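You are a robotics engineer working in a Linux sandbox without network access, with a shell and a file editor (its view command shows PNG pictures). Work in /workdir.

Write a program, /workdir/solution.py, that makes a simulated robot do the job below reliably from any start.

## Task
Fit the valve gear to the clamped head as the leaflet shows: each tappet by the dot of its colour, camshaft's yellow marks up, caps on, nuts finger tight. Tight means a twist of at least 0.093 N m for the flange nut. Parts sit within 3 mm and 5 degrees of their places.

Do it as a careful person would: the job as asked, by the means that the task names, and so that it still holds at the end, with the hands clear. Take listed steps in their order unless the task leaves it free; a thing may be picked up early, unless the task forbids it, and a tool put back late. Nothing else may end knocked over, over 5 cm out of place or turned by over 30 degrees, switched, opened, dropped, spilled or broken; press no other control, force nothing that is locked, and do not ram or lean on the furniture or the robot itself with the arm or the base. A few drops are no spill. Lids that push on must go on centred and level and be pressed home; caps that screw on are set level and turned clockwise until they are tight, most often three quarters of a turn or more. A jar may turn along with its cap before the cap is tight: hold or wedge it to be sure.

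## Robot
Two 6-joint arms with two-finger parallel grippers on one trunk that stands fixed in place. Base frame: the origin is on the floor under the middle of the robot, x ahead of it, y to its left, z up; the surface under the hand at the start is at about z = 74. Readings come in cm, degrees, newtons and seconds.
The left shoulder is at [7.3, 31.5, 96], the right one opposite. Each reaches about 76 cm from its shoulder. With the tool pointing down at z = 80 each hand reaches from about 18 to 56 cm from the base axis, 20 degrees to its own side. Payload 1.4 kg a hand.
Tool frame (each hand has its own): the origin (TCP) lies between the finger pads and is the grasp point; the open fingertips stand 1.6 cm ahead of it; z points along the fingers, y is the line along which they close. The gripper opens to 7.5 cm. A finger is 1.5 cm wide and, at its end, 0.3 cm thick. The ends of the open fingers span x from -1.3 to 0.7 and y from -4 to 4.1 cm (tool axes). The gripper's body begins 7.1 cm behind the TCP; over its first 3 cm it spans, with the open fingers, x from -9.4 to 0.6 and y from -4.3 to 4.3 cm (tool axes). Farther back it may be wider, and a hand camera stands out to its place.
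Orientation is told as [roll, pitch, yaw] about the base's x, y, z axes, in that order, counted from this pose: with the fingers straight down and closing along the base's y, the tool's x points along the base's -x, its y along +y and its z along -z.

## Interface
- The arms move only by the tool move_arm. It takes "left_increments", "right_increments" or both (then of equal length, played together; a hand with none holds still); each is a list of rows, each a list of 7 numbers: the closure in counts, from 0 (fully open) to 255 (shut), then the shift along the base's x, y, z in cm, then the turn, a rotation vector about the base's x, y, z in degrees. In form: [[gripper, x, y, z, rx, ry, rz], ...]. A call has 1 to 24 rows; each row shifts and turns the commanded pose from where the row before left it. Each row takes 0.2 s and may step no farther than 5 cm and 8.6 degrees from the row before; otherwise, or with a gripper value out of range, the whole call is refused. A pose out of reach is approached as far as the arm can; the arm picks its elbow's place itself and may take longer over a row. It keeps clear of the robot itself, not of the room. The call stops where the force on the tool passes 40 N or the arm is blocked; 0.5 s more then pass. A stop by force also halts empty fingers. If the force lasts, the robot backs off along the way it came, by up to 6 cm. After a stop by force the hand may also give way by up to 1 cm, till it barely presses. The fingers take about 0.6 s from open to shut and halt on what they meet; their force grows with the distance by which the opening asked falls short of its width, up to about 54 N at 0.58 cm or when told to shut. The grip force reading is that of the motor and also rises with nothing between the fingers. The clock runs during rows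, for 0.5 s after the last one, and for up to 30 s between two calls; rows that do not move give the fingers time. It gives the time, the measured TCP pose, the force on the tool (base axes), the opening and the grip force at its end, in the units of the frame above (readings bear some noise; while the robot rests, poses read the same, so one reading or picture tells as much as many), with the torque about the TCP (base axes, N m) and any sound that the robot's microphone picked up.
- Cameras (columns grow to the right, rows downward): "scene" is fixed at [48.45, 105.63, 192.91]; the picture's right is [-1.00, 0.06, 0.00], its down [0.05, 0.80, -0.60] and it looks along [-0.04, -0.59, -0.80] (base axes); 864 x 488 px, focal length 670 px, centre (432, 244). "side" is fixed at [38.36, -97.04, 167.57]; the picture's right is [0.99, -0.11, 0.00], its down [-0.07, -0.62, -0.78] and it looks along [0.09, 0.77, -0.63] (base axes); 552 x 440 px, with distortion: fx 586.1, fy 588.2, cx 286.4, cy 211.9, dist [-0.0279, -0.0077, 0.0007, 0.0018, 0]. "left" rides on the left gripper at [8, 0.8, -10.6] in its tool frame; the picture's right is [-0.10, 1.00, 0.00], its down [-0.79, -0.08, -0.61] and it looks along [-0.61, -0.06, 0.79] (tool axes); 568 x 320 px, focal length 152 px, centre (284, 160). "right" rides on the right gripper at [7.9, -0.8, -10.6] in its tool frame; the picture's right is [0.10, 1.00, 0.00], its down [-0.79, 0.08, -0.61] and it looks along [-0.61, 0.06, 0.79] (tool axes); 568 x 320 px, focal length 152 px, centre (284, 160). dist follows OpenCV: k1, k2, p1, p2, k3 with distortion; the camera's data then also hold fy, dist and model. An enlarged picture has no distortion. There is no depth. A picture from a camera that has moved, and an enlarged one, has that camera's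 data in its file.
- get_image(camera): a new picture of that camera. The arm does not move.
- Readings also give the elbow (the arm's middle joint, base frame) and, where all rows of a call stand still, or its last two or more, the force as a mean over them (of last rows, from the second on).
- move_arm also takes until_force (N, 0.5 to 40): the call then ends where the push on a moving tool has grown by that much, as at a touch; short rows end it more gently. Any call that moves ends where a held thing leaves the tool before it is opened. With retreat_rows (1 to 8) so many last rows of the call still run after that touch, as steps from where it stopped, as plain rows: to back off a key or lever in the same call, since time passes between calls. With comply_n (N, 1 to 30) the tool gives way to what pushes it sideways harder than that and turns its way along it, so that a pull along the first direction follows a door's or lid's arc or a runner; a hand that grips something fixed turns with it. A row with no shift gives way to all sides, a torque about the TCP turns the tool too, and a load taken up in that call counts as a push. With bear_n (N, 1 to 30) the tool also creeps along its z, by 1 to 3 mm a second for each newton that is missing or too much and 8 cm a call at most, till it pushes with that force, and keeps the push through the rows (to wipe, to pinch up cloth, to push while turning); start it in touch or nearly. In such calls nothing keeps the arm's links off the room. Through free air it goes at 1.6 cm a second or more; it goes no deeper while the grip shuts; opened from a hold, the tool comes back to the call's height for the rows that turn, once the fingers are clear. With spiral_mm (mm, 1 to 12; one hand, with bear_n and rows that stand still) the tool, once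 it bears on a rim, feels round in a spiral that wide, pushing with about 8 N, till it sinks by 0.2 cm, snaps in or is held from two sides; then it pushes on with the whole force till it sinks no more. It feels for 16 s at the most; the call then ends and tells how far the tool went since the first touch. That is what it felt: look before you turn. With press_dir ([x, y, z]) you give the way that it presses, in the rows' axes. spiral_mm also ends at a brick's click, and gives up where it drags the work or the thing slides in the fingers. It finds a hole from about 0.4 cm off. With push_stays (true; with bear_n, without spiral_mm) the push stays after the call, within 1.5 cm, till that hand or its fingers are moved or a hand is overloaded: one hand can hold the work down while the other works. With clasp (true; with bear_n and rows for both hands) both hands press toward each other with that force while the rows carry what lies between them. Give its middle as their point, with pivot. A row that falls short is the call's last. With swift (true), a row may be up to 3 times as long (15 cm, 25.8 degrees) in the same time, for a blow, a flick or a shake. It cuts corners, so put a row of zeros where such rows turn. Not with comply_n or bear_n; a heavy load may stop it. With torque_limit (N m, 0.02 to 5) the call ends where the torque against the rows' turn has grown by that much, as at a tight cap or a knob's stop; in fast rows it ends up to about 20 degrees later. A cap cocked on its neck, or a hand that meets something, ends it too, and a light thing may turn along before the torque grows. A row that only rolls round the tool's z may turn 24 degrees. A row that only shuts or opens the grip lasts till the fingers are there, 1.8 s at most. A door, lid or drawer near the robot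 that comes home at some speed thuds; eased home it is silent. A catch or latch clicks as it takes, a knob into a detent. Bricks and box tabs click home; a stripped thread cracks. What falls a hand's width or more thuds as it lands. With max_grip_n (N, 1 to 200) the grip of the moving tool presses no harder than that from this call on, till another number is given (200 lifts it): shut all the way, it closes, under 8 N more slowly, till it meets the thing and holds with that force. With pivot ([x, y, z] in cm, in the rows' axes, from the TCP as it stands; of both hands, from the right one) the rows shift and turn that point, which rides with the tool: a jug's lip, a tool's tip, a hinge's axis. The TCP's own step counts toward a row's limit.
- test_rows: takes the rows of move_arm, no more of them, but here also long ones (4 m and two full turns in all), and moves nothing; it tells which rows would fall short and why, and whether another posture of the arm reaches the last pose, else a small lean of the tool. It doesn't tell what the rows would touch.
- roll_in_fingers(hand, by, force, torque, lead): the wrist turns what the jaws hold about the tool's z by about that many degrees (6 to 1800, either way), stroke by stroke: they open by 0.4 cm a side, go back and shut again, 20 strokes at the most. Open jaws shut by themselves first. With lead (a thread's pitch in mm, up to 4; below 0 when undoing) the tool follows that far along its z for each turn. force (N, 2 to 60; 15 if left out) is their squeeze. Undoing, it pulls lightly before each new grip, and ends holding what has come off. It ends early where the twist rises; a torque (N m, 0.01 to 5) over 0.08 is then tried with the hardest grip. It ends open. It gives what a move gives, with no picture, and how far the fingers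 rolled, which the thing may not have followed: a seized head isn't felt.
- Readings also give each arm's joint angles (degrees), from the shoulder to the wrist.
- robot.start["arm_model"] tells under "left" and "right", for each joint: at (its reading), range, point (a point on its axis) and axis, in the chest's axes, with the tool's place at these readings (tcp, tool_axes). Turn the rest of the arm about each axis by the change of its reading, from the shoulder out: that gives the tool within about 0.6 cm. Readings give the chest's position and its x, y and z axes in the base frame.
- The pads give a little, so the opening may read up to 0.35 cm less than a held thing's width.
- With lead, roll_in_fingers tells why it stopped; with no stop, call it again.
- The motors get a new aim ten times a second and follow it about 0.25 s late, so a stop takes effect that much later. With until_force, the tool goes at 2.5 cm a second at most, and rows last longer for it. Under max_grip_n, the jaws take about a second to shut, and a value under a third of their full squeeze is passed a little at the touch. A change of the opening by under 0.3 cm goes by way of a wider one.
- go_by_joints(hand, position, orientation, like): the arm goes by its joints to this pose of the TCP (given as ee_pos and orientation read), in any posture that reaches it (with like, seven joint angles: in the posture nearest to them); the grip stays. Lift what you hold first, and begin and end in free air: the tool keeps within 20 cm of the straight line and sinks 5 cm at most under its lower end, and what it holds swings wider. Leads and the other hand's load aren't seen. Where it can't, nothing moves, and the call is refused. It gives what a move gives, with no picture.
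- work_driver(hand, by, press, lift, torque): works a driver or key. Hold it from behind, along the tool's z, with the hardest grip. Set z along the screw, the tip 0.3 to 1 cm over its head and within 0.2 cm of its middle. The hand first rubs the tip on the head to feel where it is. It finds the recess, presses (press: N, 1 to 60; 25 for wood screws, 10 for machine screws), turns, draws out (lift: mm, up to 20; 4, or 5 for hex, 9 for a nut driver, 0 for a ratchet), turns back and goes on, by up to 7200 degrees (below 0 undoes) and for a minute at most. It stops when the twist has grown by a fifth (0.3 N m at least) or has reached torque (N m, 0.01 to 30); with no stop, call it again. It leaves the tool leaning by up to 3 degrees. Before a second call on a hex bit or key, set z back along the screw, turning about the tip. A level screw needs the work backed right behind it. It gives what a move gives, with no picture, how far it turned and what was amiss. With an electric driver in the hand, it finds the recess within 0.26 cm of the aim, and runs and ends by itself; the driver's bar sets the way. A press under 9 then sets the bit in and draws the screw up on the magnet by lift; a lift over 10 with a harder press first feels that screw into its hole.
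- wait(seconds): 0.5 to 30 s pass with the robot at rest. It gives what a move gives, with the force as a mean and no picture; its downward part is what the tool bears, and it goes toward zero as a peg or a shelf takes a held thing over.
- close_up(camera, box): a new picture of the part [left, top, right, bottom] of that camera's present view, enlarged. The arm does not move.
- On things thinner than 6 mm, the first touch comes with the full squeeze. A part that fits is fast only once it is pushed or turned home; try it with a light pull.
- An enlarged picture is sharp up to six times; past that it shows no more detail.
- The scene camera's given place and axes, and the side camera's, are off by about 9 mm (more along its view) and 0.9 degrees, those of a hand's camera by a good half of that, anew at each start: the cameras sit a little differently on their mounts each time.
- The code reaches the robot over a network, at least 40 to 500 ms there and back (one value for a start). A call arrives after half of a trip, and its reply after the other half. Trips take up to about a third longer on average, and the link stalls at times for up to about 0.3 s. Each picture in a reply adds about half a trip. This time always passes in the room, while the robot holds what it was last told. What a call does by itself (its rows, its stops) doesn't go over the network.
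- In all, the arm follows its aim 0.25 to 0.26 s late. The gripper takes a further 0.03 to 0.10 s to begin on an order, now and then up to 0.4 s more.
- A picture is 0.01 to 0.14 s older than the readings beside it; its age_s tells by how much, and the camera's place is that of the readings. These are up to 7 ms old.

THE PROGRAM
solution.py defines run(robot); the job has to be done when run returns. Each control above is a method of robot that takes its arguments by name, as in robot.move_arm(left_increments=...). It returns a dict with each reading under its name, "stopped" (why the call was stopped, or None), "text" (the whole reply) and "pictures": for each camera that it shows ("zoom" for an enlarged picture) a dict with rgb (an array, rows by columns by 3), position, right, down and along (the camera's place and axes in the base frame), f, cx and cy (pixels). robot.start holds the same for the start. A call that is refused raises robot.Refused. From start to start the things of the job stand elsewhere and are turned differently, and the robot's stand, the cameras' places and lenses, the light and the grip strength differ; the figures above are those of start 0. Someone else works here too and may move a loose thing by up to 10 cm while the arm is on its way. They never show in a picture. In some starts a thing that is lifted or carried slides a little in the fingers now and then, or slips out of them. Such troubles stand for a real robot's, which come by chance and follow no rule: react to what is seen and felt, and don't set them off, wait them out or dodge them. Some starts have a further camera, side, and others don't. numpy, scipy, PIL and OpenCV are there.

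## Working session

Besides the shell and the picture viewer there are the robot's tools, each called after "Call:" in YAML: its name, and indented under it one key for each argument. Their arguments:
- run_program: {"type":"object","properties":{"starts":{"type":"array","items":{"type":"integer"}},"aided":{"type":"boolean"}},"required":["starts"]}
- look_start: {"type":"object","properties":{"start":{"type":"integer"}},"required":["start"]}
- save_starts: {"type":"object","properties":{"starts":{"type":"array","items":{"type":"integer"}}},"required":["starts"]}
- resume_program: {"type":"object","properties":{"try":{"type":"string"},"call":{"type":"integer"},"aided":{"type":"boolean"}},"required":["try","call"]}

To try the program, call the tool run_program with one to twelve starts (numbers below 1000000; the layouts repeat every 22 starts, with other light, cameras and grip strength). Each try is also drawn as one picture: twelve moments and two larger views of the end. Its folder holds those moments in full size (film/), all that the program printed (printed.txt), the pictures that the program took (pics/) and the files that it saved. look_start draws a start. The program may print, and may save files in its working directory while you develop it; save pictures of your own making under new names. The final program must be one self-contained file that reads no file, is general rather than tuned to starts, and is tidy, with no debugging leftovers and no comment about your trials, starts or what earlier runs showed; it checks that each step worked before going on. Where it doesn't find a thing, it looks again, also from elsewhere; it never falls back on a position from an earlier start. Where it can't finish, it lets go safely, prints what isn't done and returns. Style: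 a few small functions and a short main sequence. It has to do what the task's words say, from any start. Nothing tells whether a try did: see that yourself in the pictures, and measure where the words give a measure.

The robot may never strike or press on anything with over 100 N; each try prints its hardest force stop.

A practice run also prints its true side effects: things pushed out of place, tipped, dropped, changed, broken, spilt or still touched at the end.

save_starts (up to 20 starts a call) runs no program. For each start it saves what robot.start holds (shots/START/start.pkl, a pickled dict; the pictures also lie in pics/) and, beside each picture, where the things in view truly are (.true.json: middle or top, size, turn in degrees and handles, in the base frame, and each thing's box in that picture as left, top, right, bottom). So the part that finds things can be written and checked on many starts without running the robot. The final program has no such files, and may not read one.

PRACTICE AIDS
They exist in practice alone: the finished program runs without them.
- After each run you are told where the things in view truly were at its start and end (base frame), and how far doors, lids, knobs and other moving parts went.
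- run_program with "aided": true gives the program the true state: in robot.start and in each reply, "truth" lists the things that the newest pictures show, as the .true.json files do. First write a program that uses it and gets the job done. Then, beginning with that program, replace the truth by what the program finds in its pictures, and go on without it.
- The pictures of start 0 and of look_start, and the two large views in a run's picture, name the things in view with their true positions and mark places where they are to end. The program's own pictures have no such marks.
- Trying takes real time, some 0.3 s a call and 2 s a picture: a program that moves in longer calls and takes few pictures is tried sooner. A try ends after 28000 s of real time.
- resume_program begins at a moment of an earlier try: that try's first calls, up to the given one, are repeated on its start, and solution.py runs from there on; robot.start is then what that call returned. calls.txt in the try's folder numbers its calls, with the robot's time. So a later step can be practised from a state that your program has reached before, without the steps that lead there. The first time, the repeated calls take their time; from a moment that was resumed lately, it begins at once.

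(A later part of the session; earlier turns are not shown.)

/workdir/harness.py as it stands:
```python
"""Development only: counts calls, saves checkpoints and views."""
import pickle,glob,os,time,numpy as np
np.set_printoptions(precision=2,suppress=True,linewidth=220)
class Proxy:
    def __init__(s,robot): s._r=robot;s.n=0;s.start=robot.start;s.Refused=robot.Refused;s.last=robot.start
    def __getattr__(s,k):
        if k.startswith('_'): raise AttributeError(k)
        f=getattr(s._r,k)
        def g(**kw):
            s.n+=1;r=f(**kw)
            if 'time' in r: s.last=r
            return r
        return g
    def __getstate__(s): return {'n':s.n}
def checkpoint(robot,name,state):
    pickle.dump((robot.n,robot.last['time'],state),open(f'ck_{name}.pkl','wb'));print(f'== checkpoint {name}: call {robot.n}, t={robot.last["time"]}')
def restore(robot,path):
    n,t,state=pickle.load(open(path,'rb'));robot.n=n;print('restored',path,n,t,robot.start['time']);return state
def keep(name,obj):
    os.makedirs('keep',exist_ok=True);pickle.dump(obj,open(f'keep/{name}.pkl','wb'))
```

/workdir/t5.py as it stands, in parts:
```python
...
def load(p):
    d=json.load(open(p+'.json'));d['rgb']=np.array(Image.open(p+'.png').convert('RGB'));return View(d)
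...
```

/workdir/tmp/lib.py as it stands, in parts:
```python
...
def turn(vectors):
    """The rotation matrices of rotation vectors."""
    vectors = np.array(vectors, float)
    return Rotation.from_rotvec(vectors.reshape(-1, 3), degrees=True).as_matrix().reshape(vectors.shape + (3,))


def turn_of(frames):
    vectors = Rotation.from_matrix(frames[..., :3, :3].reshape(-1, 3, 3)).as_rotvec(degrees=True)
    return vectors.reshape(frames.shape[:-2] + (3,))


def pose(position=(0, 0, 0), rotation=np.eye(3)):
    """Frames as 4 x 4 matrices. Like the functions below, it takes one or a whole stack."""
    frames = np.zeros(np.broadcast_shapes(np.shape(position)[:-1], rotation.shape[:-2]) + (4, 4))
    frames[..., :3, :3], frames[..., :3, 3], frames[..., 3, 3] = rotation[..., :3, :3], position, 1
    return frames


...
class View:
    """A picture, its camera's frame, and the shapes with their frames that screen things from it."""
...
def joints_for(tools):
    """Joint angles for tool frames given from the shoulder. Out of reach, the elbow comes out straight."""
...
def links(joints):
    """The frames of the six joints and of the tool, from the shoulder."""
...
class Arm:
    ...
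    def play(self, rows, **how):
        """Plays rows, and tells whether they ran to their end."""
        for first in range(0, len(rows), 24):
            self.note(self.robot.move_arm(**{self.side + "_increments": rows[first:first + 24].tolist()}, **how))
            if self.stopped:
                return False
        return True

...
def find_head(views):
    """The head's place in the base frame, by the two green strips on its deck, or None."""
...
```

```bash
cd /workdir && cat > t6.py <<'E'
import pickle,numpy as np
np.set_printoptions(precision=2,suppress=True,linewidth=200,sign=' ',floatmode='fixed')
A=pickle.load(open('runs/014_start1/keep/L.pkl','rb'));B=pickle.load(open('runs/014_start24/keep/L.pkl','rb'))
n=len(A)//2
for i in range(n):
    print(A[i][1].ljust(8),round(A[i][2],1),A[i][3]-A[i][4],A[i+n][3]-A[i+n][4],B[i][3]-B[i][4],A[i][5])
E
python3 t6.py
```

```text
up       2.1 [ 0.03  0.62 -1.71  1.45 -0.03  0.03] [ 0.14  0.64 -2.72  2.37 -0.03  0.14] [-0.00  0.65 -2.46  2.08  0.03 -0.01] [ 2.50  1.40  1.00]
far      6.7 [-0.07  0.61 -1.51  0.94 -0.30 -0.07] [ 0.14  0.58 -2.80  2.39 -0.66  0.16] [ 0.10  0.65 -2.64  2.06 -0.50  0.29] [-6.60 -0.30 -3.50]
rest     7.6 [-0.09  0.65 -1.54  0.93 -0.30 -0.09] [ 0.13  0.68 -2.92  2.50 -0.61  0.16] [ 0.09  0.67 -2.64  2.04 -0.50  0.29] [-1.20 -0.10 -1.00]
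rest     8.5 [-0.09  0.63 -1.51  0.93 -0.30 -0.09] [ 0.13  0.68 -2.92  2.50 -0.61  0.16] [ 0.10  0.65 -2.61  2.03 -0.50  0.29] [-1.10 -0.10 -1.10]
rest     9.5 [-0.09  0.63 -1.51  0.93 -0.30 -0.09] [ 0.13  0.65 -2.88  2.49 -0.62  0.17] [ 0.10  0.65 -2.61  2.03 -0.50  0.29] [-1.90 -1.20 -0.50]
step1    10.4 [ 0.35  0.59 -1.05  1.39 -0.04  0.05] [ 0.50  0.64 -2.54  2.89 -0.23  0.31] [ 0.14  0.50 -2.03  2.24  0.14  0.45] [ 0.00  0.40  0.30]
step-0.1 11.3 [ 0.48  0.40 -1.16  1.09 -0.09 -0.01] [ 0.19  0.43 -2.54  2.58 -0.35  0.25] [ 0.17  0.37 -2.21  2.35  0.05  0.37] [-5.80 -1.30 -3.20]
step-0.1 12.3 [ 0.13  0.32 -1.23  1.04 -0.18 -0.16] [ 0.13  0.27 -2.04  2.33 -0.32  0.09] [-0.09  0.26 -2.21  2.21  0.26  0.11] [-1.70 -0.70 -2.20]
step-0.1 13.2 [ 0.04  0.27 -1.27  1.33 -0.20 -0.25] [ 0.09  0.17 -2.41  2.54 -0.26  0.13] [-0.13  0.09 -2.03  1.82  0.05  0.08] [ 3.10  1.00  1.60]
step-0.1 14.2 [ 0.02  0.13 -1.02  0.92 -0.30 -0.37] [ 0.08  0.15 -2.44  2.31 -0.40  0.12] [-0.17 -0.01 -2.07  1.82  0.17 -0.06] [-1.80  1.20 -1.50]
step-0.1 15.1 [-0.02  0.05 -1.08  0.82 -0.17 -0.11] [-0.05  0.05 -2.55  2.65 -0.25 -0.00] [-0.06  0.34 -2.43  2.06 -0.04 -0.06] [ 0.90  0.30 -0.60]
step-0.1 16.0 [-0.06  0.08 -1.30  1.00 -0.23 -0.26] [-0.01 -0.06 -2.41  2.37 -0.45  0.12] [-0.11  0.12 -2.35  1.86  0.06 -0.11] [ 0.50 -0.30 -0.10]
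step-0.1 17.0 [-0.01  0.01 -1.31  0.99 -0.39 -0.21] [-0.00 -0.04 -2.72  2.62 -0.39  0.16] [-0.31  0.16 -2.26  1.91  0.13 -0.31] [ 0.40  0.30 -0.70]
step-0.1 17.9 [-0.21 -0.10 -1.18  1.00 -0.03 -0.20] [-0.08 -0.01 -2.88  2.58 -0.29  0.03] [-0.26 -0.03 -2.00  1.64  0.05 -0.36] [ 2.90  1.10  1.10]
step-0.1 18.9 [-0.04 -0.10 -1.30  0.94 -0.22 -0.24] [ 0.01  0.25 -3.00  2.91 -0.34  0.16] [-0.12  0.08 -2.16  1.79  0.01 -0.32] [-0.10 -0.80 -0.90]
step-0.1 19.8 [-0.09 -0.13 -1.29  0.86 -0.29 -0.29] [-0.02  0.09 -2.89  2.57 -0.52  0.11] [-0.08  0.26 -2.19  1.73 -0.03 -0.18] [ 4.80  2.00  1.30]
step0.1  20.7 [ 0.00  0.20 -1.17  1.01 -0.24 -0.20] [ 0.04  0.23 -2.85  2.79 -0.36  0.19] [-0.12  0.33 -2.11  1.96  0.18 -0.22] [ 2.40  1.50  0.60]
step0.1  21.6 [ 0.08  0.37 -1.18  1.16 -0.14 -0.12] [ 0.11  0.40 -3.06  2.90 -0.27  0.30] [-0.06  0.40 -2.19  1.91  0.03 -0.06] [ 1.00  0.50  0.50]
step0.1  22.6 [ 0.07  0.28 -1.05  0.71 -0.05 -0.03] [ 0.04  0.41 -3.16  3.09 -0.22  0.30] [ 0.07  0.57 -2.35  2.20  0.13  0.07] [-4.30 -0.30 -2.30]
step0.1  23.5 [ 0.25  0.44 -1.02  0.91  0.07  0.05] [ 0.08  0.59 -3.22  3.14 -0.31  0.41] [ 0.06  0.48 -2.13  1.87  0.25  0.06] [ 3.90  1.20  2.20]
step0.1  24.7 [ 0.42  0.49 -1.29  0.97 -0.10  0.23] [ 0.17  0.63 -2.94  3.13 -0.25  0.41] [-0.08  0.70 -2.21  2.13  0.36 -0.08] [-5.20  0.60 -2.90]
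step0.1  25.6 [ 0.23  0.73 -1.46  1.30  0.11  0.14] [ 0.31  0.55 -2.51  2.71 -0.32  0.47] [-0.06  0.55 -1.96  2.03  0.42  0.04] [ 4.20  0.30  1.50]
step0.1  26.5 [ 0.17  0.40 -1.08  0.95  0.11  0.17] [ 0.41  0.62 -2.46  2.56 -0.20  0.42] [ 0.04  0.22 -2.02  1.73  0.36  0.05] [-2.50 -2.00 -0.60]
step0.1  27.5 [ 0.12  0.59 -1.37  1.24  0.29  0.13] [ 0.37  0.49 -2.40  2.47 -0.10  0.48] [-0.01  0.41 -2.06  1.98  0.47 -0.01] [ 1.30  0.00  0.90]
step0.1  28.4 [ 0.17  0.69 -1.41  1.30  0.16  0.27] [ 0.30  0.51 -2.64  2.72 -0.13  0.37] [ 0.05  0.53 -2.09  2.01  0.34  0.15] [ 0.80 -0.10  0.70]
step0.1  29.4 [ 0.12  0.73 -1.45  1.42  0.23  0.23] [ 0.18  0.45 -2.34  2.40  0.08  0.29] [ 0.08  0.58 -2.32  2.23  0.29  0.08] [ 0.90 -0.70  0.10]
step-1   30.3 [-0.05 -0.13 -1.48  0.75 -0.33 -0.14] [-0.21 -0.04 -2.88  2.53 -0.37  0.08] [-0.36 -0.02 -2.42  1.80  0.21 -0.46] [-0.10  0.60 -1.40]
step0    31.2 [ 0.12 -0.17 -1.22  0.72 -0.30 -0.08] [-0.02  0.07 -3.01  2.77 -0.38  0.12] [-0.39  0.04 -2.49  1.90  0.22 -0.59] [-0.20  0.60 -0.50]
step0    32.1 [ 0.12 -0.17 -1.19  0.70 -0.30 -0.08] [-0.02  0.07 -3.01  2.77 -0.38  0.12] [-0.39  0.04 -2.46  1.88  0.22 -0.59] [ 0.20  0.50  0.30]
step1    33.1 [ 0.32  0.67 -1.03  0.96  0.12  0.43] [ 0.27  0.71 -2.69  2.82 -0.16  0.26] [ 0.15  0.56 -1.89  2.09  0.43  0.06] [-1.80 -1.60 -1.00]
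step0    34.0 [ 0.32  0.72 -1.07  1.06  0.14  0.42] [ 0.27  0.81 -2.87  2.99 -0.12  0.27] [ 0.10  0.57 -1.89  2.16  0.55  0.11] [-0.50  0.20  0.40]
step0    35.0 [ 0.32  0.72 -1.07  1.06  0.14  0.42] [ 0.27  0.81 -2.87  2.99 -0.12  0.27] [ 0.09  0.59 -1.91  2.16  0.55  0.09] [-0.70  0.30  0.00]
step-0.4 35.9 [ 0.08  0.25 -1.20  0.85 -0.20  0.09] [ 0.07  0.39 -3.18  2.82 -0.45  0.02] [-0.08  0.25 -2.33  2.03  0.10 -0.28] [-2.20  0.20 -1.40]
step-0.4 36.8 [-0.05 -0.13 -1.20  0.78 -0.28 -0.25] [-0.19  0.14 -2.62  2.46 -0.43  0.16] [-0.24  0.04 -2.28  1.93  0.16 -0.24] [-4.30 -0.70 -3.40]
step-0.4 37.8 [-0.14 -0.08 -1.16  0.74 -0.19 -0.34] [-0.09 -0.15 -2.46  2.10 -0.44 -0.08] [-0.42  0.06 -2.21  1.79  0.24 -0.42] [-0.60 -0.80 -0.60]
step0.4  38.7 [ 0.04  0.34 -0.91  1.02 -0.13 -0.06] [-0.01  0.23 -2.64  2.63 -0.22  0.20] [-0.22  0.36 -1.90  1.92  0.37  0.08] [ 0.80  0.70  1.90]
step0.4  39.6 [ 0.12  0.18 -0.64  0.81  0.17  0.02] [ 0.31  0.67 -2.86  3.05 -0.06  0.32] [ 0.15  0.62 -1.99  2.10  0.34  0.36] [ 2.50 -0.50  1.40]
step0.4  40.6 [ 0.19  0.55 -0.85  1.21  0.16  0.20] [ 0.14  0.92 -2.92  3.06  0.11  0.36] [ 0.22  0.53 -1.80  1.95  0.33  0.43] [-0.40 -1.00  1.00]
step-2   41.5 [ 0.04 -0.13 -1.13  0.66 -0.08 -0.16] [-0.20 -0.02 -3.25  2.57 -0.42  0.03] [-0.08  0.01 -2.08  1.34  0.20 -0.08] [-4.30  0.10 -2.70]
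step2    42.4 [ 0.23  0.52 -0.97  1.24  0.24  0.13] [ 0.26  0.89 -2.26  2.51  0.18  0.13] [ 0.51  0.40 -1.47  1.55  0.31  0.51] [-4.70 -1.40 -1.30]
```

```bash
cd /workdir && cat > solution.py <<'E'
import sys; sys.path.insert(0,'/workdir')
from exp import *
def run(robot):
    robot=Proxy(robot);H=find_head([View(p) for p in robot.start['pictures'].values()]);L=[]
    for side,sg in(('left',1),):
        a=Arm(robot,side,H);cmd=links(a.joints)[-1]
        def go(qs,tag,rest=0):
            nonlocal cmd
            T=np.array([cmd]+[links(q)[-1] for q in qs]+[links(qs[-1])[-1]]*rest);cmd=T[-1]
            a.play(np.c_[np.zeros(len(T)-1),np.diff(T[:,:3,3],axis=0),turn_of(T[1:]@inv(T[:-1]))])
            r0=robot.last;q0=a.joints
            r=robot.get_image(camera=side);v=View(r['pictures'][side])
            L.append((tag,qs[-1],q0,np.array(r0[side+'_joint angles']),joints_for(pose(-SHOULDERS[side])@v.frame@inv(a.told_mount)),r0[side+'_ee_pos'],list(r.keys())))
        q=joints_for(cmd);q1=joints_for(pose(Z*(8-cmd[2,3]))@cmd);go(np.linspace(q,q1,8)[1:],'up')
        for P,th in(([30,sg*5,5],0),):
            q=q1;q1=joints_for(pose(P,turn(-Y*th))@DOWN);go(np.linspace(q,q1,20)[1:],'far')
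            for i in range(2): go([q1],'rest')
            q=q1
            for s,n in((1,1),(-.1,10),(.1,10),(-1,1),(0,2),(1,1),(0,2),(-.4,3),(.4,3),(-2,1),(2,1)):
                for i in range(n): q=q+s;go([q],f'step{s}',2*(s!=0))
    keep('L',L)
E
cat > t6.py <<'E'
import pickle,numpy as np,glob
np.set_printoptions(precision=2,suppress=True,linewidth=200,sign=' ',floatmode='fixed')
A=pickle.load(open(sorted(glob.glob('runs/*/keep/L.pkl'))[-1],'rb'))
print(A[0])
for tag,c,q,j,qc,p,k in A:
    j=np.array([-j[0],j[1],j[3],j[4],j[5]-90,j[6]])
    print(tag.ljust(8),c-qc,q-qc,j-qc)
E
```

```text
(no output)
```

Call:
run_program:
  starts: [1]

```text
start 1: the program ran to its end; ended at 67 s after 78 calls; force stops 0; side effects: none; picture: runs/015_start1/film.png
truly, at the start (base frame, cm): camshaft middle [26.5, -0.7, 77.9], turned -90.0 degrees; silver tappet middle [27.0, 26.5, 75.3], turned -16.0 degrees; black tappet middle [37.2, 45.1, 75.3], turned 73.0 degrees; black tappet middle [45.6, 25.0, 75.3], turned -95.0 degrees; silver tappet middle [32.0, 34.4, 75.3], turned -74.0 degrees; silver tappet middle [47.6, 36.1, 75.3], turned -65.0 degrees; black tappet middle [37.8, 29.8, 75.3], turned -94.0 degrees; black tappet middle [55.8, 30.7, 75.3], turned 73.0 degrees; silver tappet middle [56.8, 20.6, 75.3], turned -159.0 degrees; camshaft cap middle [45.2, -36.0, 75.0], turned -16.0 degrees; camshaft cap middle [61.0, -29.6, 75.0], turned -145.0 degrees; camshaft cap middle [51.4, -44.5, 75.0], turned 6.0 degrees; flange nut middle [25.3, -27.6, 74.7], turned 5.0 degrees; flange nut middle [37.5, -31.3, 74.7], turned 115.0 degrees; flange nut middle [29.0, -33.1, 74.7], turned 139.0 degrees; flange nut middle [37.6, -38.5, 74.7],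 turned -179.0 degrees
truly, at the end (base frame, cm): camshaft middle [26.5, -0.7, 77.9], turned -90.0 degrees; silver tappet middle [27.0, 26.5, 75.3], turned -16.0 degrees; black tappet middle [37.2, 45.1, 75.3], turned 73.0 degrees; black tappet middle [45.6, 25.0, 75.3], turned -95.0 degrees; silver tappet middle [32.0, 34.4, 75.3], turned -74.0 degrees; silver tappet middle [47.6, 36.1, 75.3], turned -65.0 degrees; black tappet middle [37.8, 29.8, 75.3], turned -94.0 degrees; black tappet middle [55.8, 30.7, 75.3], turned 73.0 degrees; silver tappet middle [56.8, 20.6, 75.3], turned -159.0 degrees; camshaft cap middle [45.2, -36.0, 75.0], turned -16.0 degrees; camshaft cap middle [61.0, -29.6, 75.0], turned -145.0 degrees; camshaft cap middle [51.4, -44.5, 75.0], turned 6.0 degrees; flange nut middle [25.3, -27.6, 74.7], turned 5.0 degrees; flange nut middle [37.5, -31.3, 74.7], turned 115.0 degrees; flange nut middle [29.0, -33.1, 74.7], turned 139.0 degrees; flange nut middle [37.6, -38.5, 74.7], turned -179.0 degrees
```

```bash
cd /workdir && python3 t6.py
```

```text
('up', array([ 29.82,   6.26,  84.19,  88.94,   0.46,  29.52]), array([ 29.81,   5.65,  85.89,  87.49,   0.49,  29.51]), array([-29.80,   5.60,   0.00,  85.90,  87.50,  90.50, -29.50]), array([ 29.77,   5.78,  85.76,  87.56,   0.48,  29.49]), [27.26, 44.84, 103.54], ['stopped', 'text', 'taken', 'pictures'])
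up       [ 0.05  0.49 -1.56  1.38 -0.02  0.03] [ 0.04 -0.12  0.14 -0.07  0.01  0.02] [  0.03  -0.18   0.14  -0.06   0.02 -58.99]
far      [-0.19  0.52 -1.37  0.90  0.05 -0.08] [ 0.04 -0.22  0.28 -0.05  0.25 -0.05] [  0.04  -0.14   0.13   0.06   0.25 -16.65]
rest     [-0.16  0.52 -1.38  0.90  0.02 -0.06] [ 0.01 -0.12  0.11 -0.05  0.00  0.01] [ -0.03  -0.14   0.12  -0.04   0.02 -16.63]
rest     [-0.16  0.49 -1.35  0.89  0.02 -0.06] [ 0.01 -0.15  0.14 -0.06  0.00  0.01] [ -0.03  -0.16   0.15  -0.05   0.02 -16.63]
step1    [ 0.03  0.43 -1.22  1.22  0.16 -0.10] [-0.03 -0.06  0.06 -0.07  0.07 -0.06] [ -0.04  -0.03  -0.02  -0.01   0.06 -18.67]
step-0.1 [-0.03  0.16 -1.08  1.07  0.12 -0.25] [ 0.02 -0.08 -0.00  0.03  0.04 -0.01] [ -0.00  -0.10   0.02  -0.07   0.02 -18.82]
step-0.1 [ 0.05  0.09 -1.17  1.01 -0.11 -0.27] [ 0.00  0.02  0.02 -0.01  0.01 -0.03] [ -0.02  -0.07   0.03  -0.03   0.09 -18.64]
step-0.1 [-0.03  0.00 -1.24  0.94 -0.11 -0.31] [-0.04 -0.01  0.05 -0.06  0.09 -0.03] [ -0.00  -0.06   0.05  -0.00   0.09 -18.58]
step-0.1 [-0.11 -0.17 -1.20  0.82 -0.20 -0.42] [-0.01 -0.06  0.05 -0.04 -0.02 -0.02] [  0.02  -0.12   0.09  -0.02  -0.00 -18.59]
step-0.1 [-0.11 -0.20 -0.71  0.68 -0.28 -0.47] [-0.04 -0.07  0.12 -0.08 -0.00  0.00] [ -0.08  -0.06   0.09  -0.06   0.02 -18.44]
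step-0.1 [ 0.00 -0.00 -1.07  0.91 -0.37 -0.43] [ 0.02 -0.16  0.20 -0.11  0.04 -0.01] [  0.03  -0.06   0.13  -0.03   0.03 -18.20]
step-0.1 [ 0.01 -0.10 -1.18  0.85 -0.49  0.07] [-0.05 -0.08  0.10 -0.06  0.01  0.00] [ -0.05  -0.06   0.02   0.01   0.01 -17.00]
step-0.1 [-0.13 -0.00 -1.25  0.94 -0.22 -0.09] [-0.06 -0.03  0.06 -0.09  0.01 -0.02] [ -0.10  -0.06   0.15  -0.10  -0.02 -17.06]
step-0.1 [-0.06 -0.11 -1.23  0.84 -0.30 -0.02] [-0.02 -0.06  0.09 -0.08  0.01  0.02] [ -0.03  -0.07   0.07  -0.10  -0.00 -16.79]
step-0.1 [-0.01 -0.13 -1.34  0.83 -0.41 -0.02] [-0.05  0.04 -0.08  0.03  0.09 -0.07] [  0.02  -0.09  -0.04  -0.01   0.09 -16.59]
step0.1  [ 0.04  0.00 -1.26  1.00 -0.31  0.08] [-0.03  0.01 -0.04  0.01  0.07  0.01] [ -0.03  -0.06   0.04  -0.04   0.09 -16.59]
step0.1  [ 0.13  0.34 -1.40  1.21 -0.24  0.08] [-0.05 -0.07  0.11 -0.07  0.03  0.00] [ -0.04  -0.02  -0.00  -0.03   0.06 -16.79]
step0.1  [ 0.14  0.46 -1.31  1.28 -0.14  0.06] [-0.01 -0.06  0.07 -0.05  0.03  0.02] [ -0.03  -0.10  -0.01  -0.06   0.06 -17.01]
step0.1  [ 0.12  0.52 -1.28  1.18  0.09  0.17] [-0.01 -0.04  0.06 -0.03  0.01  0.04] [ -0.05  -0.13   0.12  -0.06   0.09 -17.00]
step0.1  [ 0.17  0.42 -1.12  0.97  0.10  0.25] [-0.01 -0.15  0.19 -0.10 -0.02 -0.03] [  0.00  -0.14   0.08  -0.07   0.00 -17.02]
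step0.1  [ 0.11  0.56 -1.11  1.13  0.20  0.22] [-0.05 -0.11  0.11 -0.07 -0.02 -0.05] [ -0.06  -0.10   0.18  -0.11   0.00 -17.25]
step0.1  [ 0.18  0.60 -1.13  1.16  0.29 -0.10] [-0.01 -0.07  0.01  0.03  0.02  0.00] [ -0.09  -0.06  -0.04   0.02  -0.01 -18.07]
step0.1  [ 0.22  0.41 -1.21  0.97  0.04 -0.12] [-0.01  0.04 -0.15  0.09  0.00  0.04] [ -0.05  -0.04  -0.11   0.03   0.04 -18.39]
step0.1  [ 0.24  0.46 -1.40  1.23  0.14 -0.03] [-0.04 -0.12  0.12 -0.01  0.04 -0.02] [ -0.03  -0.10   0.10  -0.01   0.04 -18.40]
step0.1  [ 0.28  0.54 -1.37  1.28  0.05  0.03] [-0.09 -0.12  0.13 -0.09  0.06 -0.04] [ -0.09  -0.11   0.12  -0.06   0.05 -18.44]
step-1   [-0.20 -0.01 -1.81  0.99 -0.10 -0.15] [ 0.00 -0.07  0.04 -0.01  0.02  0.06] [ -0.07  -0.07  -0.01  -0.05   0.00 -16.82]
step0    [-0.20 -0.00 -1.81  1.00 -0.10 -0.15] [-0.01 -0.06  0.04 -0.00  0.02  0.04] [ -0.07  -0.06  -0.01  -0.04  -0.00 -16.82]
step0    [-0.20  0.00 -1.81  1.01 -0.10 -0.15] [-0.01 -0.03 -0.02  0.04  0.02  0.03] [ -0.07  -0.05  -0.02  -0.03  -0.00 -16.82]
step1    [ 0.18  0.78 -1.57  1.38  0.25  0.00] [-0.04 -0.03  0.08 -0.06  0.05 -0.03] [ -0.09  -0.08   0.03  -0.06   0.05 -18.47]
step0    [ 0.18  0.78 -1.57  1.38  0.25  0.01] [-0.04 -0.01  0.05 -0.05  0.04 -0.03] [ -0.09  -0.08   0.13  -0.06   0.05 -18.46]
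step0    [ 0.18  0.77 -1.57  1.37  0.25  0.01] [-0.04 -0.04  0.08 -0.06  0.04 -0.02] [ -0.09  -0.08   0.13  -0.07   0.05 -18.46]
step-0.4 [ 0.02  0.36 -1.64  1.08 -0.06 -0.28] [-0.03 -0.07  0.04 -0.05  0.05 -0.03] [ -0.05  -0.10   0.06  -0.06   0.04 -18.25]
step-0.4 [ 0.04  0.07 -1.47  1.01 -0.27 -0.35] [ 0.04 -0.06  0.05 -0.04 -0.02  0.05] [ -0.03  -0.09   0.02  -0.03   0.03 -17.62]
step-0.4 [-0.10 -0.08 -1.42  0.88 -0.12 -0.17] [-0.05 -0.03  0.04 -0.05  0.08 -0.02] [ -0.07  -0.04   0.07  -0.06   0.08 -16.44]
step0.4  [ 0.15  0.30 -1.07  1.17 -0.02  0.21] [-0.03 -0.08  0.05 -0.01  0.00 -0.06] [ -0.02  -0.06   0.02   0.03   0.08 -16.46]
step0.4  [ 0.12  0.57 -0.91  1.12  0.28  0.28] [-0.03 -0.02 -0.00 -0.03  0.03  0.04] [  0.05  -0.09  -0.01  -0.02   0.08 -17.19]
step0.4  [ 0.14  0.59 -1.09  1.20  0.16 -0.09] [-0.05 -0.01  0.03 -0.04  0.05  0.01] [ -0.03  -0.07   0.11  -0.04   0.06 -18.66]
step-2   [-0.12 -0.26 -1.15  0.74 -0.31 -0.37] [-0.07 -0.07  0.05  0.01  0.08 -0.03] [ -0.09  -0.11   0.15   0.00   0.09 -15.24]
step2    [ 0.39  0.56 -0.66  1.02  0.02  0.36] [-0.05 -0.08  0.06  0.00  0.06  0.01] [ -0.08  -0.10   0.14  -0.02   0.02 -17.81]
```

```bash
cd /workdir && cat > t6.py <<'E'
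from tmp.lib import *
import pickle,glob
np.set_printoptions(precision=2,suppress=True,linewidth=200,sign=' ',floatmode='fixed')
A=pickle.load(open(sorted(glob.glob('runs/*/keep/L.pkl'))[-1],'rb'))
B=pickle.load(open('runs/014_start1/keep/L.pkl','rb'));B=B[:2]+B[3:]
p=None
for (tag,c,q,j,qc,pp,k),b in zip(A,B):
    C,R=links(c)[-1],links(qc)[-1]
    if p is not None: print(tag.ljust(8),'dq',qc-p,'lag',(C-R)[:3,3],turn_of(C@inv(R)),'other run',b[4]-qc)
    p=qc
E
python3 t6.py
```

```text
far      dq [-21.32  10.96  -6.58  -3.52  -0.54 -21.14] lag [ 0.17 -0.06  0.31] [ 0.05  0.05 -0.11] other run [-0.11 -0.09  0.14 -0.05  0.35 -0.01]
rest     dq [-0.03 -0.00  0.01  0.00  0.04 -0.02] lag [ 0.17 -0.06  0.31] [ 0.01  0.04 -0.10] other run [-0.07 -0.11  0.13 -0.03  0.31  0.03]
rest     dq [-0.00  0.02 -0.03  0.01  0.00 -0.00] lag [ 0.16 -0.06  0.31] [ 0.01  0.04 -0.10] other run [-0.07 -0.13  0.16 -0.04  0.31  0.04]
step1    dq [ 0.82  1.06  0.87  0.66  0.86  1.04] lag [-0.04  0.05  0.33] [ 0.09  0.45  0.12] other run [-0.32 -0.16 -0.17 -0.17  0.20 -0.15]
step-0.1 dq [-0.04  0.17 -0.24  0.06 -0.06  0.05] lag [-0.04 -0.01  0.40] [ 0.10  0.16  0.21] other run [-0.51 -0.24  0.08 -0.02  0.21 -0.23]
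step-0.1 dq [-0.18 -0.03 -0.01 -0.04  0.12 -0.07] lag [ 0.01 -0.03  0.45] [-0.08 -0.09  0.33] other run [-0.09 -0.23  0.06 -0.03  0.07 -0.12]
step-0.1 dq [-0.02 -0.01 -0.03 -0.02 -0.10 -0.06] lag [ 0.07 -0.06  0.51] [-0.05 -0.32  0.28] other run [-0.07 -0.27  0.03 -0.39  0.09 -0.06]
step-0.1 dq [-0.02  0.07 -0.14  0.02 -0.01  0.01] lag [ 0.10 -0.14  0.57] [-0.10 -0.58  0.32] other run [-0.14 -0.29 -0.18 -0.10  0.09 -0.05]
step-0.1 dq [-0.10 -0.06 -0.60  0.03 -0.02 -0.05] lag [-0.02 -0.18  0.40] [-0.23 -0.27  0.36] other run [-0.09 -0.25  0.37 -0.13 -0.11 -0.35]
step-0.1 dq [-0.21 -0.30  0.26 -0.32 -0.01 -0.14] lag [ 0.02 -0.14  0.45] [-0.34 -0.22  0.44] other run [ 0.06 -0.08  0.23 -0.09 -0.15 -0.17]
step-0.1 dq [-0.11 -0.00  0.01 -0.04  0.02 -0.60] lag [ 0.08 -0.12  0.53] [-0.42 -0.50 -0.04] other run [ 0.02 -0.11  0.13 -0.14 -0.10  0.28]
step-0.1 dq [ 0.04 -0.20 -0.03 -0.19 -0.37  0.06] lag [ 0.08 -0.13  0.52] [-0.17 -0.34 -0.04] other run [ 0.08  0.09 -0.06 -0.06 -0.19  0.12]
step-0.1 dq [-0.17  0.01 -0.12 -0.00 -0.02 -0.17] lag [ 0.10 -0.11  0.56] [-0.23 -0.54 -0.04] other run [-0.02 -0.02  0.07 -0.09 -0.09  0.22]
step-0.1 dq [-0.15 -0.08  0.01 -0.08  0.00 -0.10] lag [ 0.14 -0.10  0.60] [-0.31 -0.69  0.02] other run [ 0.09  0.00 -0.05 -0.03 -0.12  0.27]
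step0.1  dq [ 0.05 -0.03  0.02 -0.07  0.00 -0.00] lag [ 0.04 -0.05  0.53] [-0.27 -0.30 -0.04] other run [ 0.04 -0.20 -0.09 -0.01 -0.07  0.28]
step0.1  dq [ 0.02 -0.24  0.24 -0.11  0.03  0.10] lag [ 0.02  0.01  0.43] [-0.26  0.11  0.05] other run [ 0.05 -0.04 -0.22  0.05 -0.10  0.20]
step0.1  dq [ 0.09 -0.02  0.01  0.02  0.00  0.12] lag [-0.03  0.03  0.34] [-0.20  0.40  0.08] other run [ 0.07  0.18 -0.26  0.57 -0.09  0.09]
step0.1  dq [ 0.11  0.03  0.07  0.20 -0.13 -0.01] lag [-0.01  0.10  0.30] [ 0.03  0.43 -0.05] other run [-0.12  0.08 -0.26  0.27  0.03  0.12]
step0.1  dq [ 0.05  0.21 -0.07  0.31  0.09  0.01] lag [ 0.01  0.14  0.27] [ 0.05  0.29 -0.08] other run [-0.25 -0.08  0.17  0.00  0.21  0.03]
step0.1  dq [ 0.16 -0.04  0.10 -0.06 -0.00  0.14] lag [-0.04  0.13  0.22] [ 0.11  0.60 -0.11] other run [-0.12 -0.17  0.35 -0.16  0.10  0.08]
step0.1  dq [ 0.03  0.06  0.12  0.08  0.02  0.42] lag [-0.05  0.16  0.21] [ 0.19  0.66  0.27] other run [ 0.01  0.20 -0.05  0.21  0.18 -0.27]
step0.1  dq [ 0.06  0.28  0.17  0.28  0.35  0.12] lag [ 0.04  0.13  0.30] [ 0.02  0.18  0.34] other run [ 0.10 -0.17  0.16 -0.27 -0.25 -0.25]
step0.1  dq [ 0.08  0.06  0.30 -0.16 -0.00  0.00] lag [ 0.00  0.17  0.38] [ 0.10  0.31  0.26] other run [ 0.07 -0.24  0.01 -0.07 -0.02 -0.30]
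step0.1  dq [ 0.06  0.01  0.07  0.05  0.19  0.04] lag [-0.02  0.16  0.33] [-0.02  0.45  0.25] other run [ 0.16 -0.19  0.08 -0.14 -0.18 -0.20]
step-1   dq [-0.52 -0.45 -0.57 -0.71 -0.85 -0.82] lag [ 0.25 -0.11  0.73] [ 0.02 -0.83 -0.06] other run [-0.16  0.12 -0.33  0.24  0.23 -0.00]
step0    dq [-0.00 -0.01  0.00 -0.01  0.00  0.00] lag [ 0.25 -0.11  0.73] [ 0.02 -0.82 -0.05] other run [-0.32  0.17 -0.60  0.28  0.20 -0.07]
step0    dq [-0.00 -0.01  0.00 -0.01 -0.00  0.00] lag [ 0.25 -0.11  0.72] [ 0.02 -0.81 -0.05] other run [-0.32  0.17 -0.62  0.31  0.20 -0.08]
step1    dq [ 0.62  0.23  0.76  0.63  0.65  0.84] lag [ 0.03  0.18  0.30] [ 0.15  0.62  0.17] other run [-0.14  0.11 -0.54  0.41  0.13 -0.42]
step0    dq [ 0.00  0.00 -0.00  0.00  0.00 -0.00] lag [ 0.03  0.17  0.30] [ 0.15  0.62  0.17] other run [-0.13  0.06 -0.50  0.32  0.11 -0.42]
step0    dq [ 0.00  0.00 -0.00  0.00 -0.00 -0.00] lag [ 0.03  0.17  0.30] [ 0.15  0.61  0.16] other run [-0.13  0.06 -0.50  0.31  0.11 -0.42]
step-0.4 dq [-0.23  0.01 -0.33 -0.11 -0.09 -0.12] lag [ 0.17 -0.00  0.49] [-0.02 -0.20  0.29] other run [-0.07  0.11 -0.43  0.22  0.14 -0.36]
step-0.4 dq [-0.42 -0.10 -0.56 -0.33 -0.19 -0.33] lag [ 0.12 -0.07  0.57] [-0.20 -0.43  0.39] other run [ 0.09  0.19 -0.28  0.23  0.01 -0.10]
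step-0.4 dq [-0.26 -0.25 -0.45 -0.26 -0.55 -0.58] lag [ 0.14 -0.08  0.62] [-0.03 -0.64  0.07] other run [ 0.04  0.00 -0.26  0.13  0.06  0.17]
step0.4  dq [ 0.15  0.01  0.05  0.11  0.30  0.02] lag [-0.09  0.07  0.33] [-0.08  0.39 -0.06] other run [ 0.11 -0.03 -0.17  0.15  0.10  0.27]
step0.4  dq [ 0.43  0.13  0.24  0.45  0.09  0.33] lag [-0.12  0.15  0.14] [ 0.15  0.82 -0.17] other run [-0.00  0.39 -0.27  0.31  0.11  0.26]
step0.4  dq [ 0.37  0.39  0.58  0.32  0.52  0.77] lag [-0.08  0.10  0.21] [ 0.05  0.71  0.23] other run [-0.05  0.03 -0.23 -0.01  0.00 -0.29]
step-2   dq [-1.73 -1.16 -1.94 -1.54 -1.53 -1.72] lag [ 0.08 -0.17  0.60] [-0.24 -0.70  0.24] other run [-0.16 -0.13 -0.03  0.08 -0.23 -0.21]
step2    dq [ 1.49  1.18  1.51  1.72  1.67  1.27] lag [-0.18  0.21  0.05] [-0.14  0.92  0.03] other run [ 0.17  0.04  0.32 -0.22 -0.22  0.23]
```

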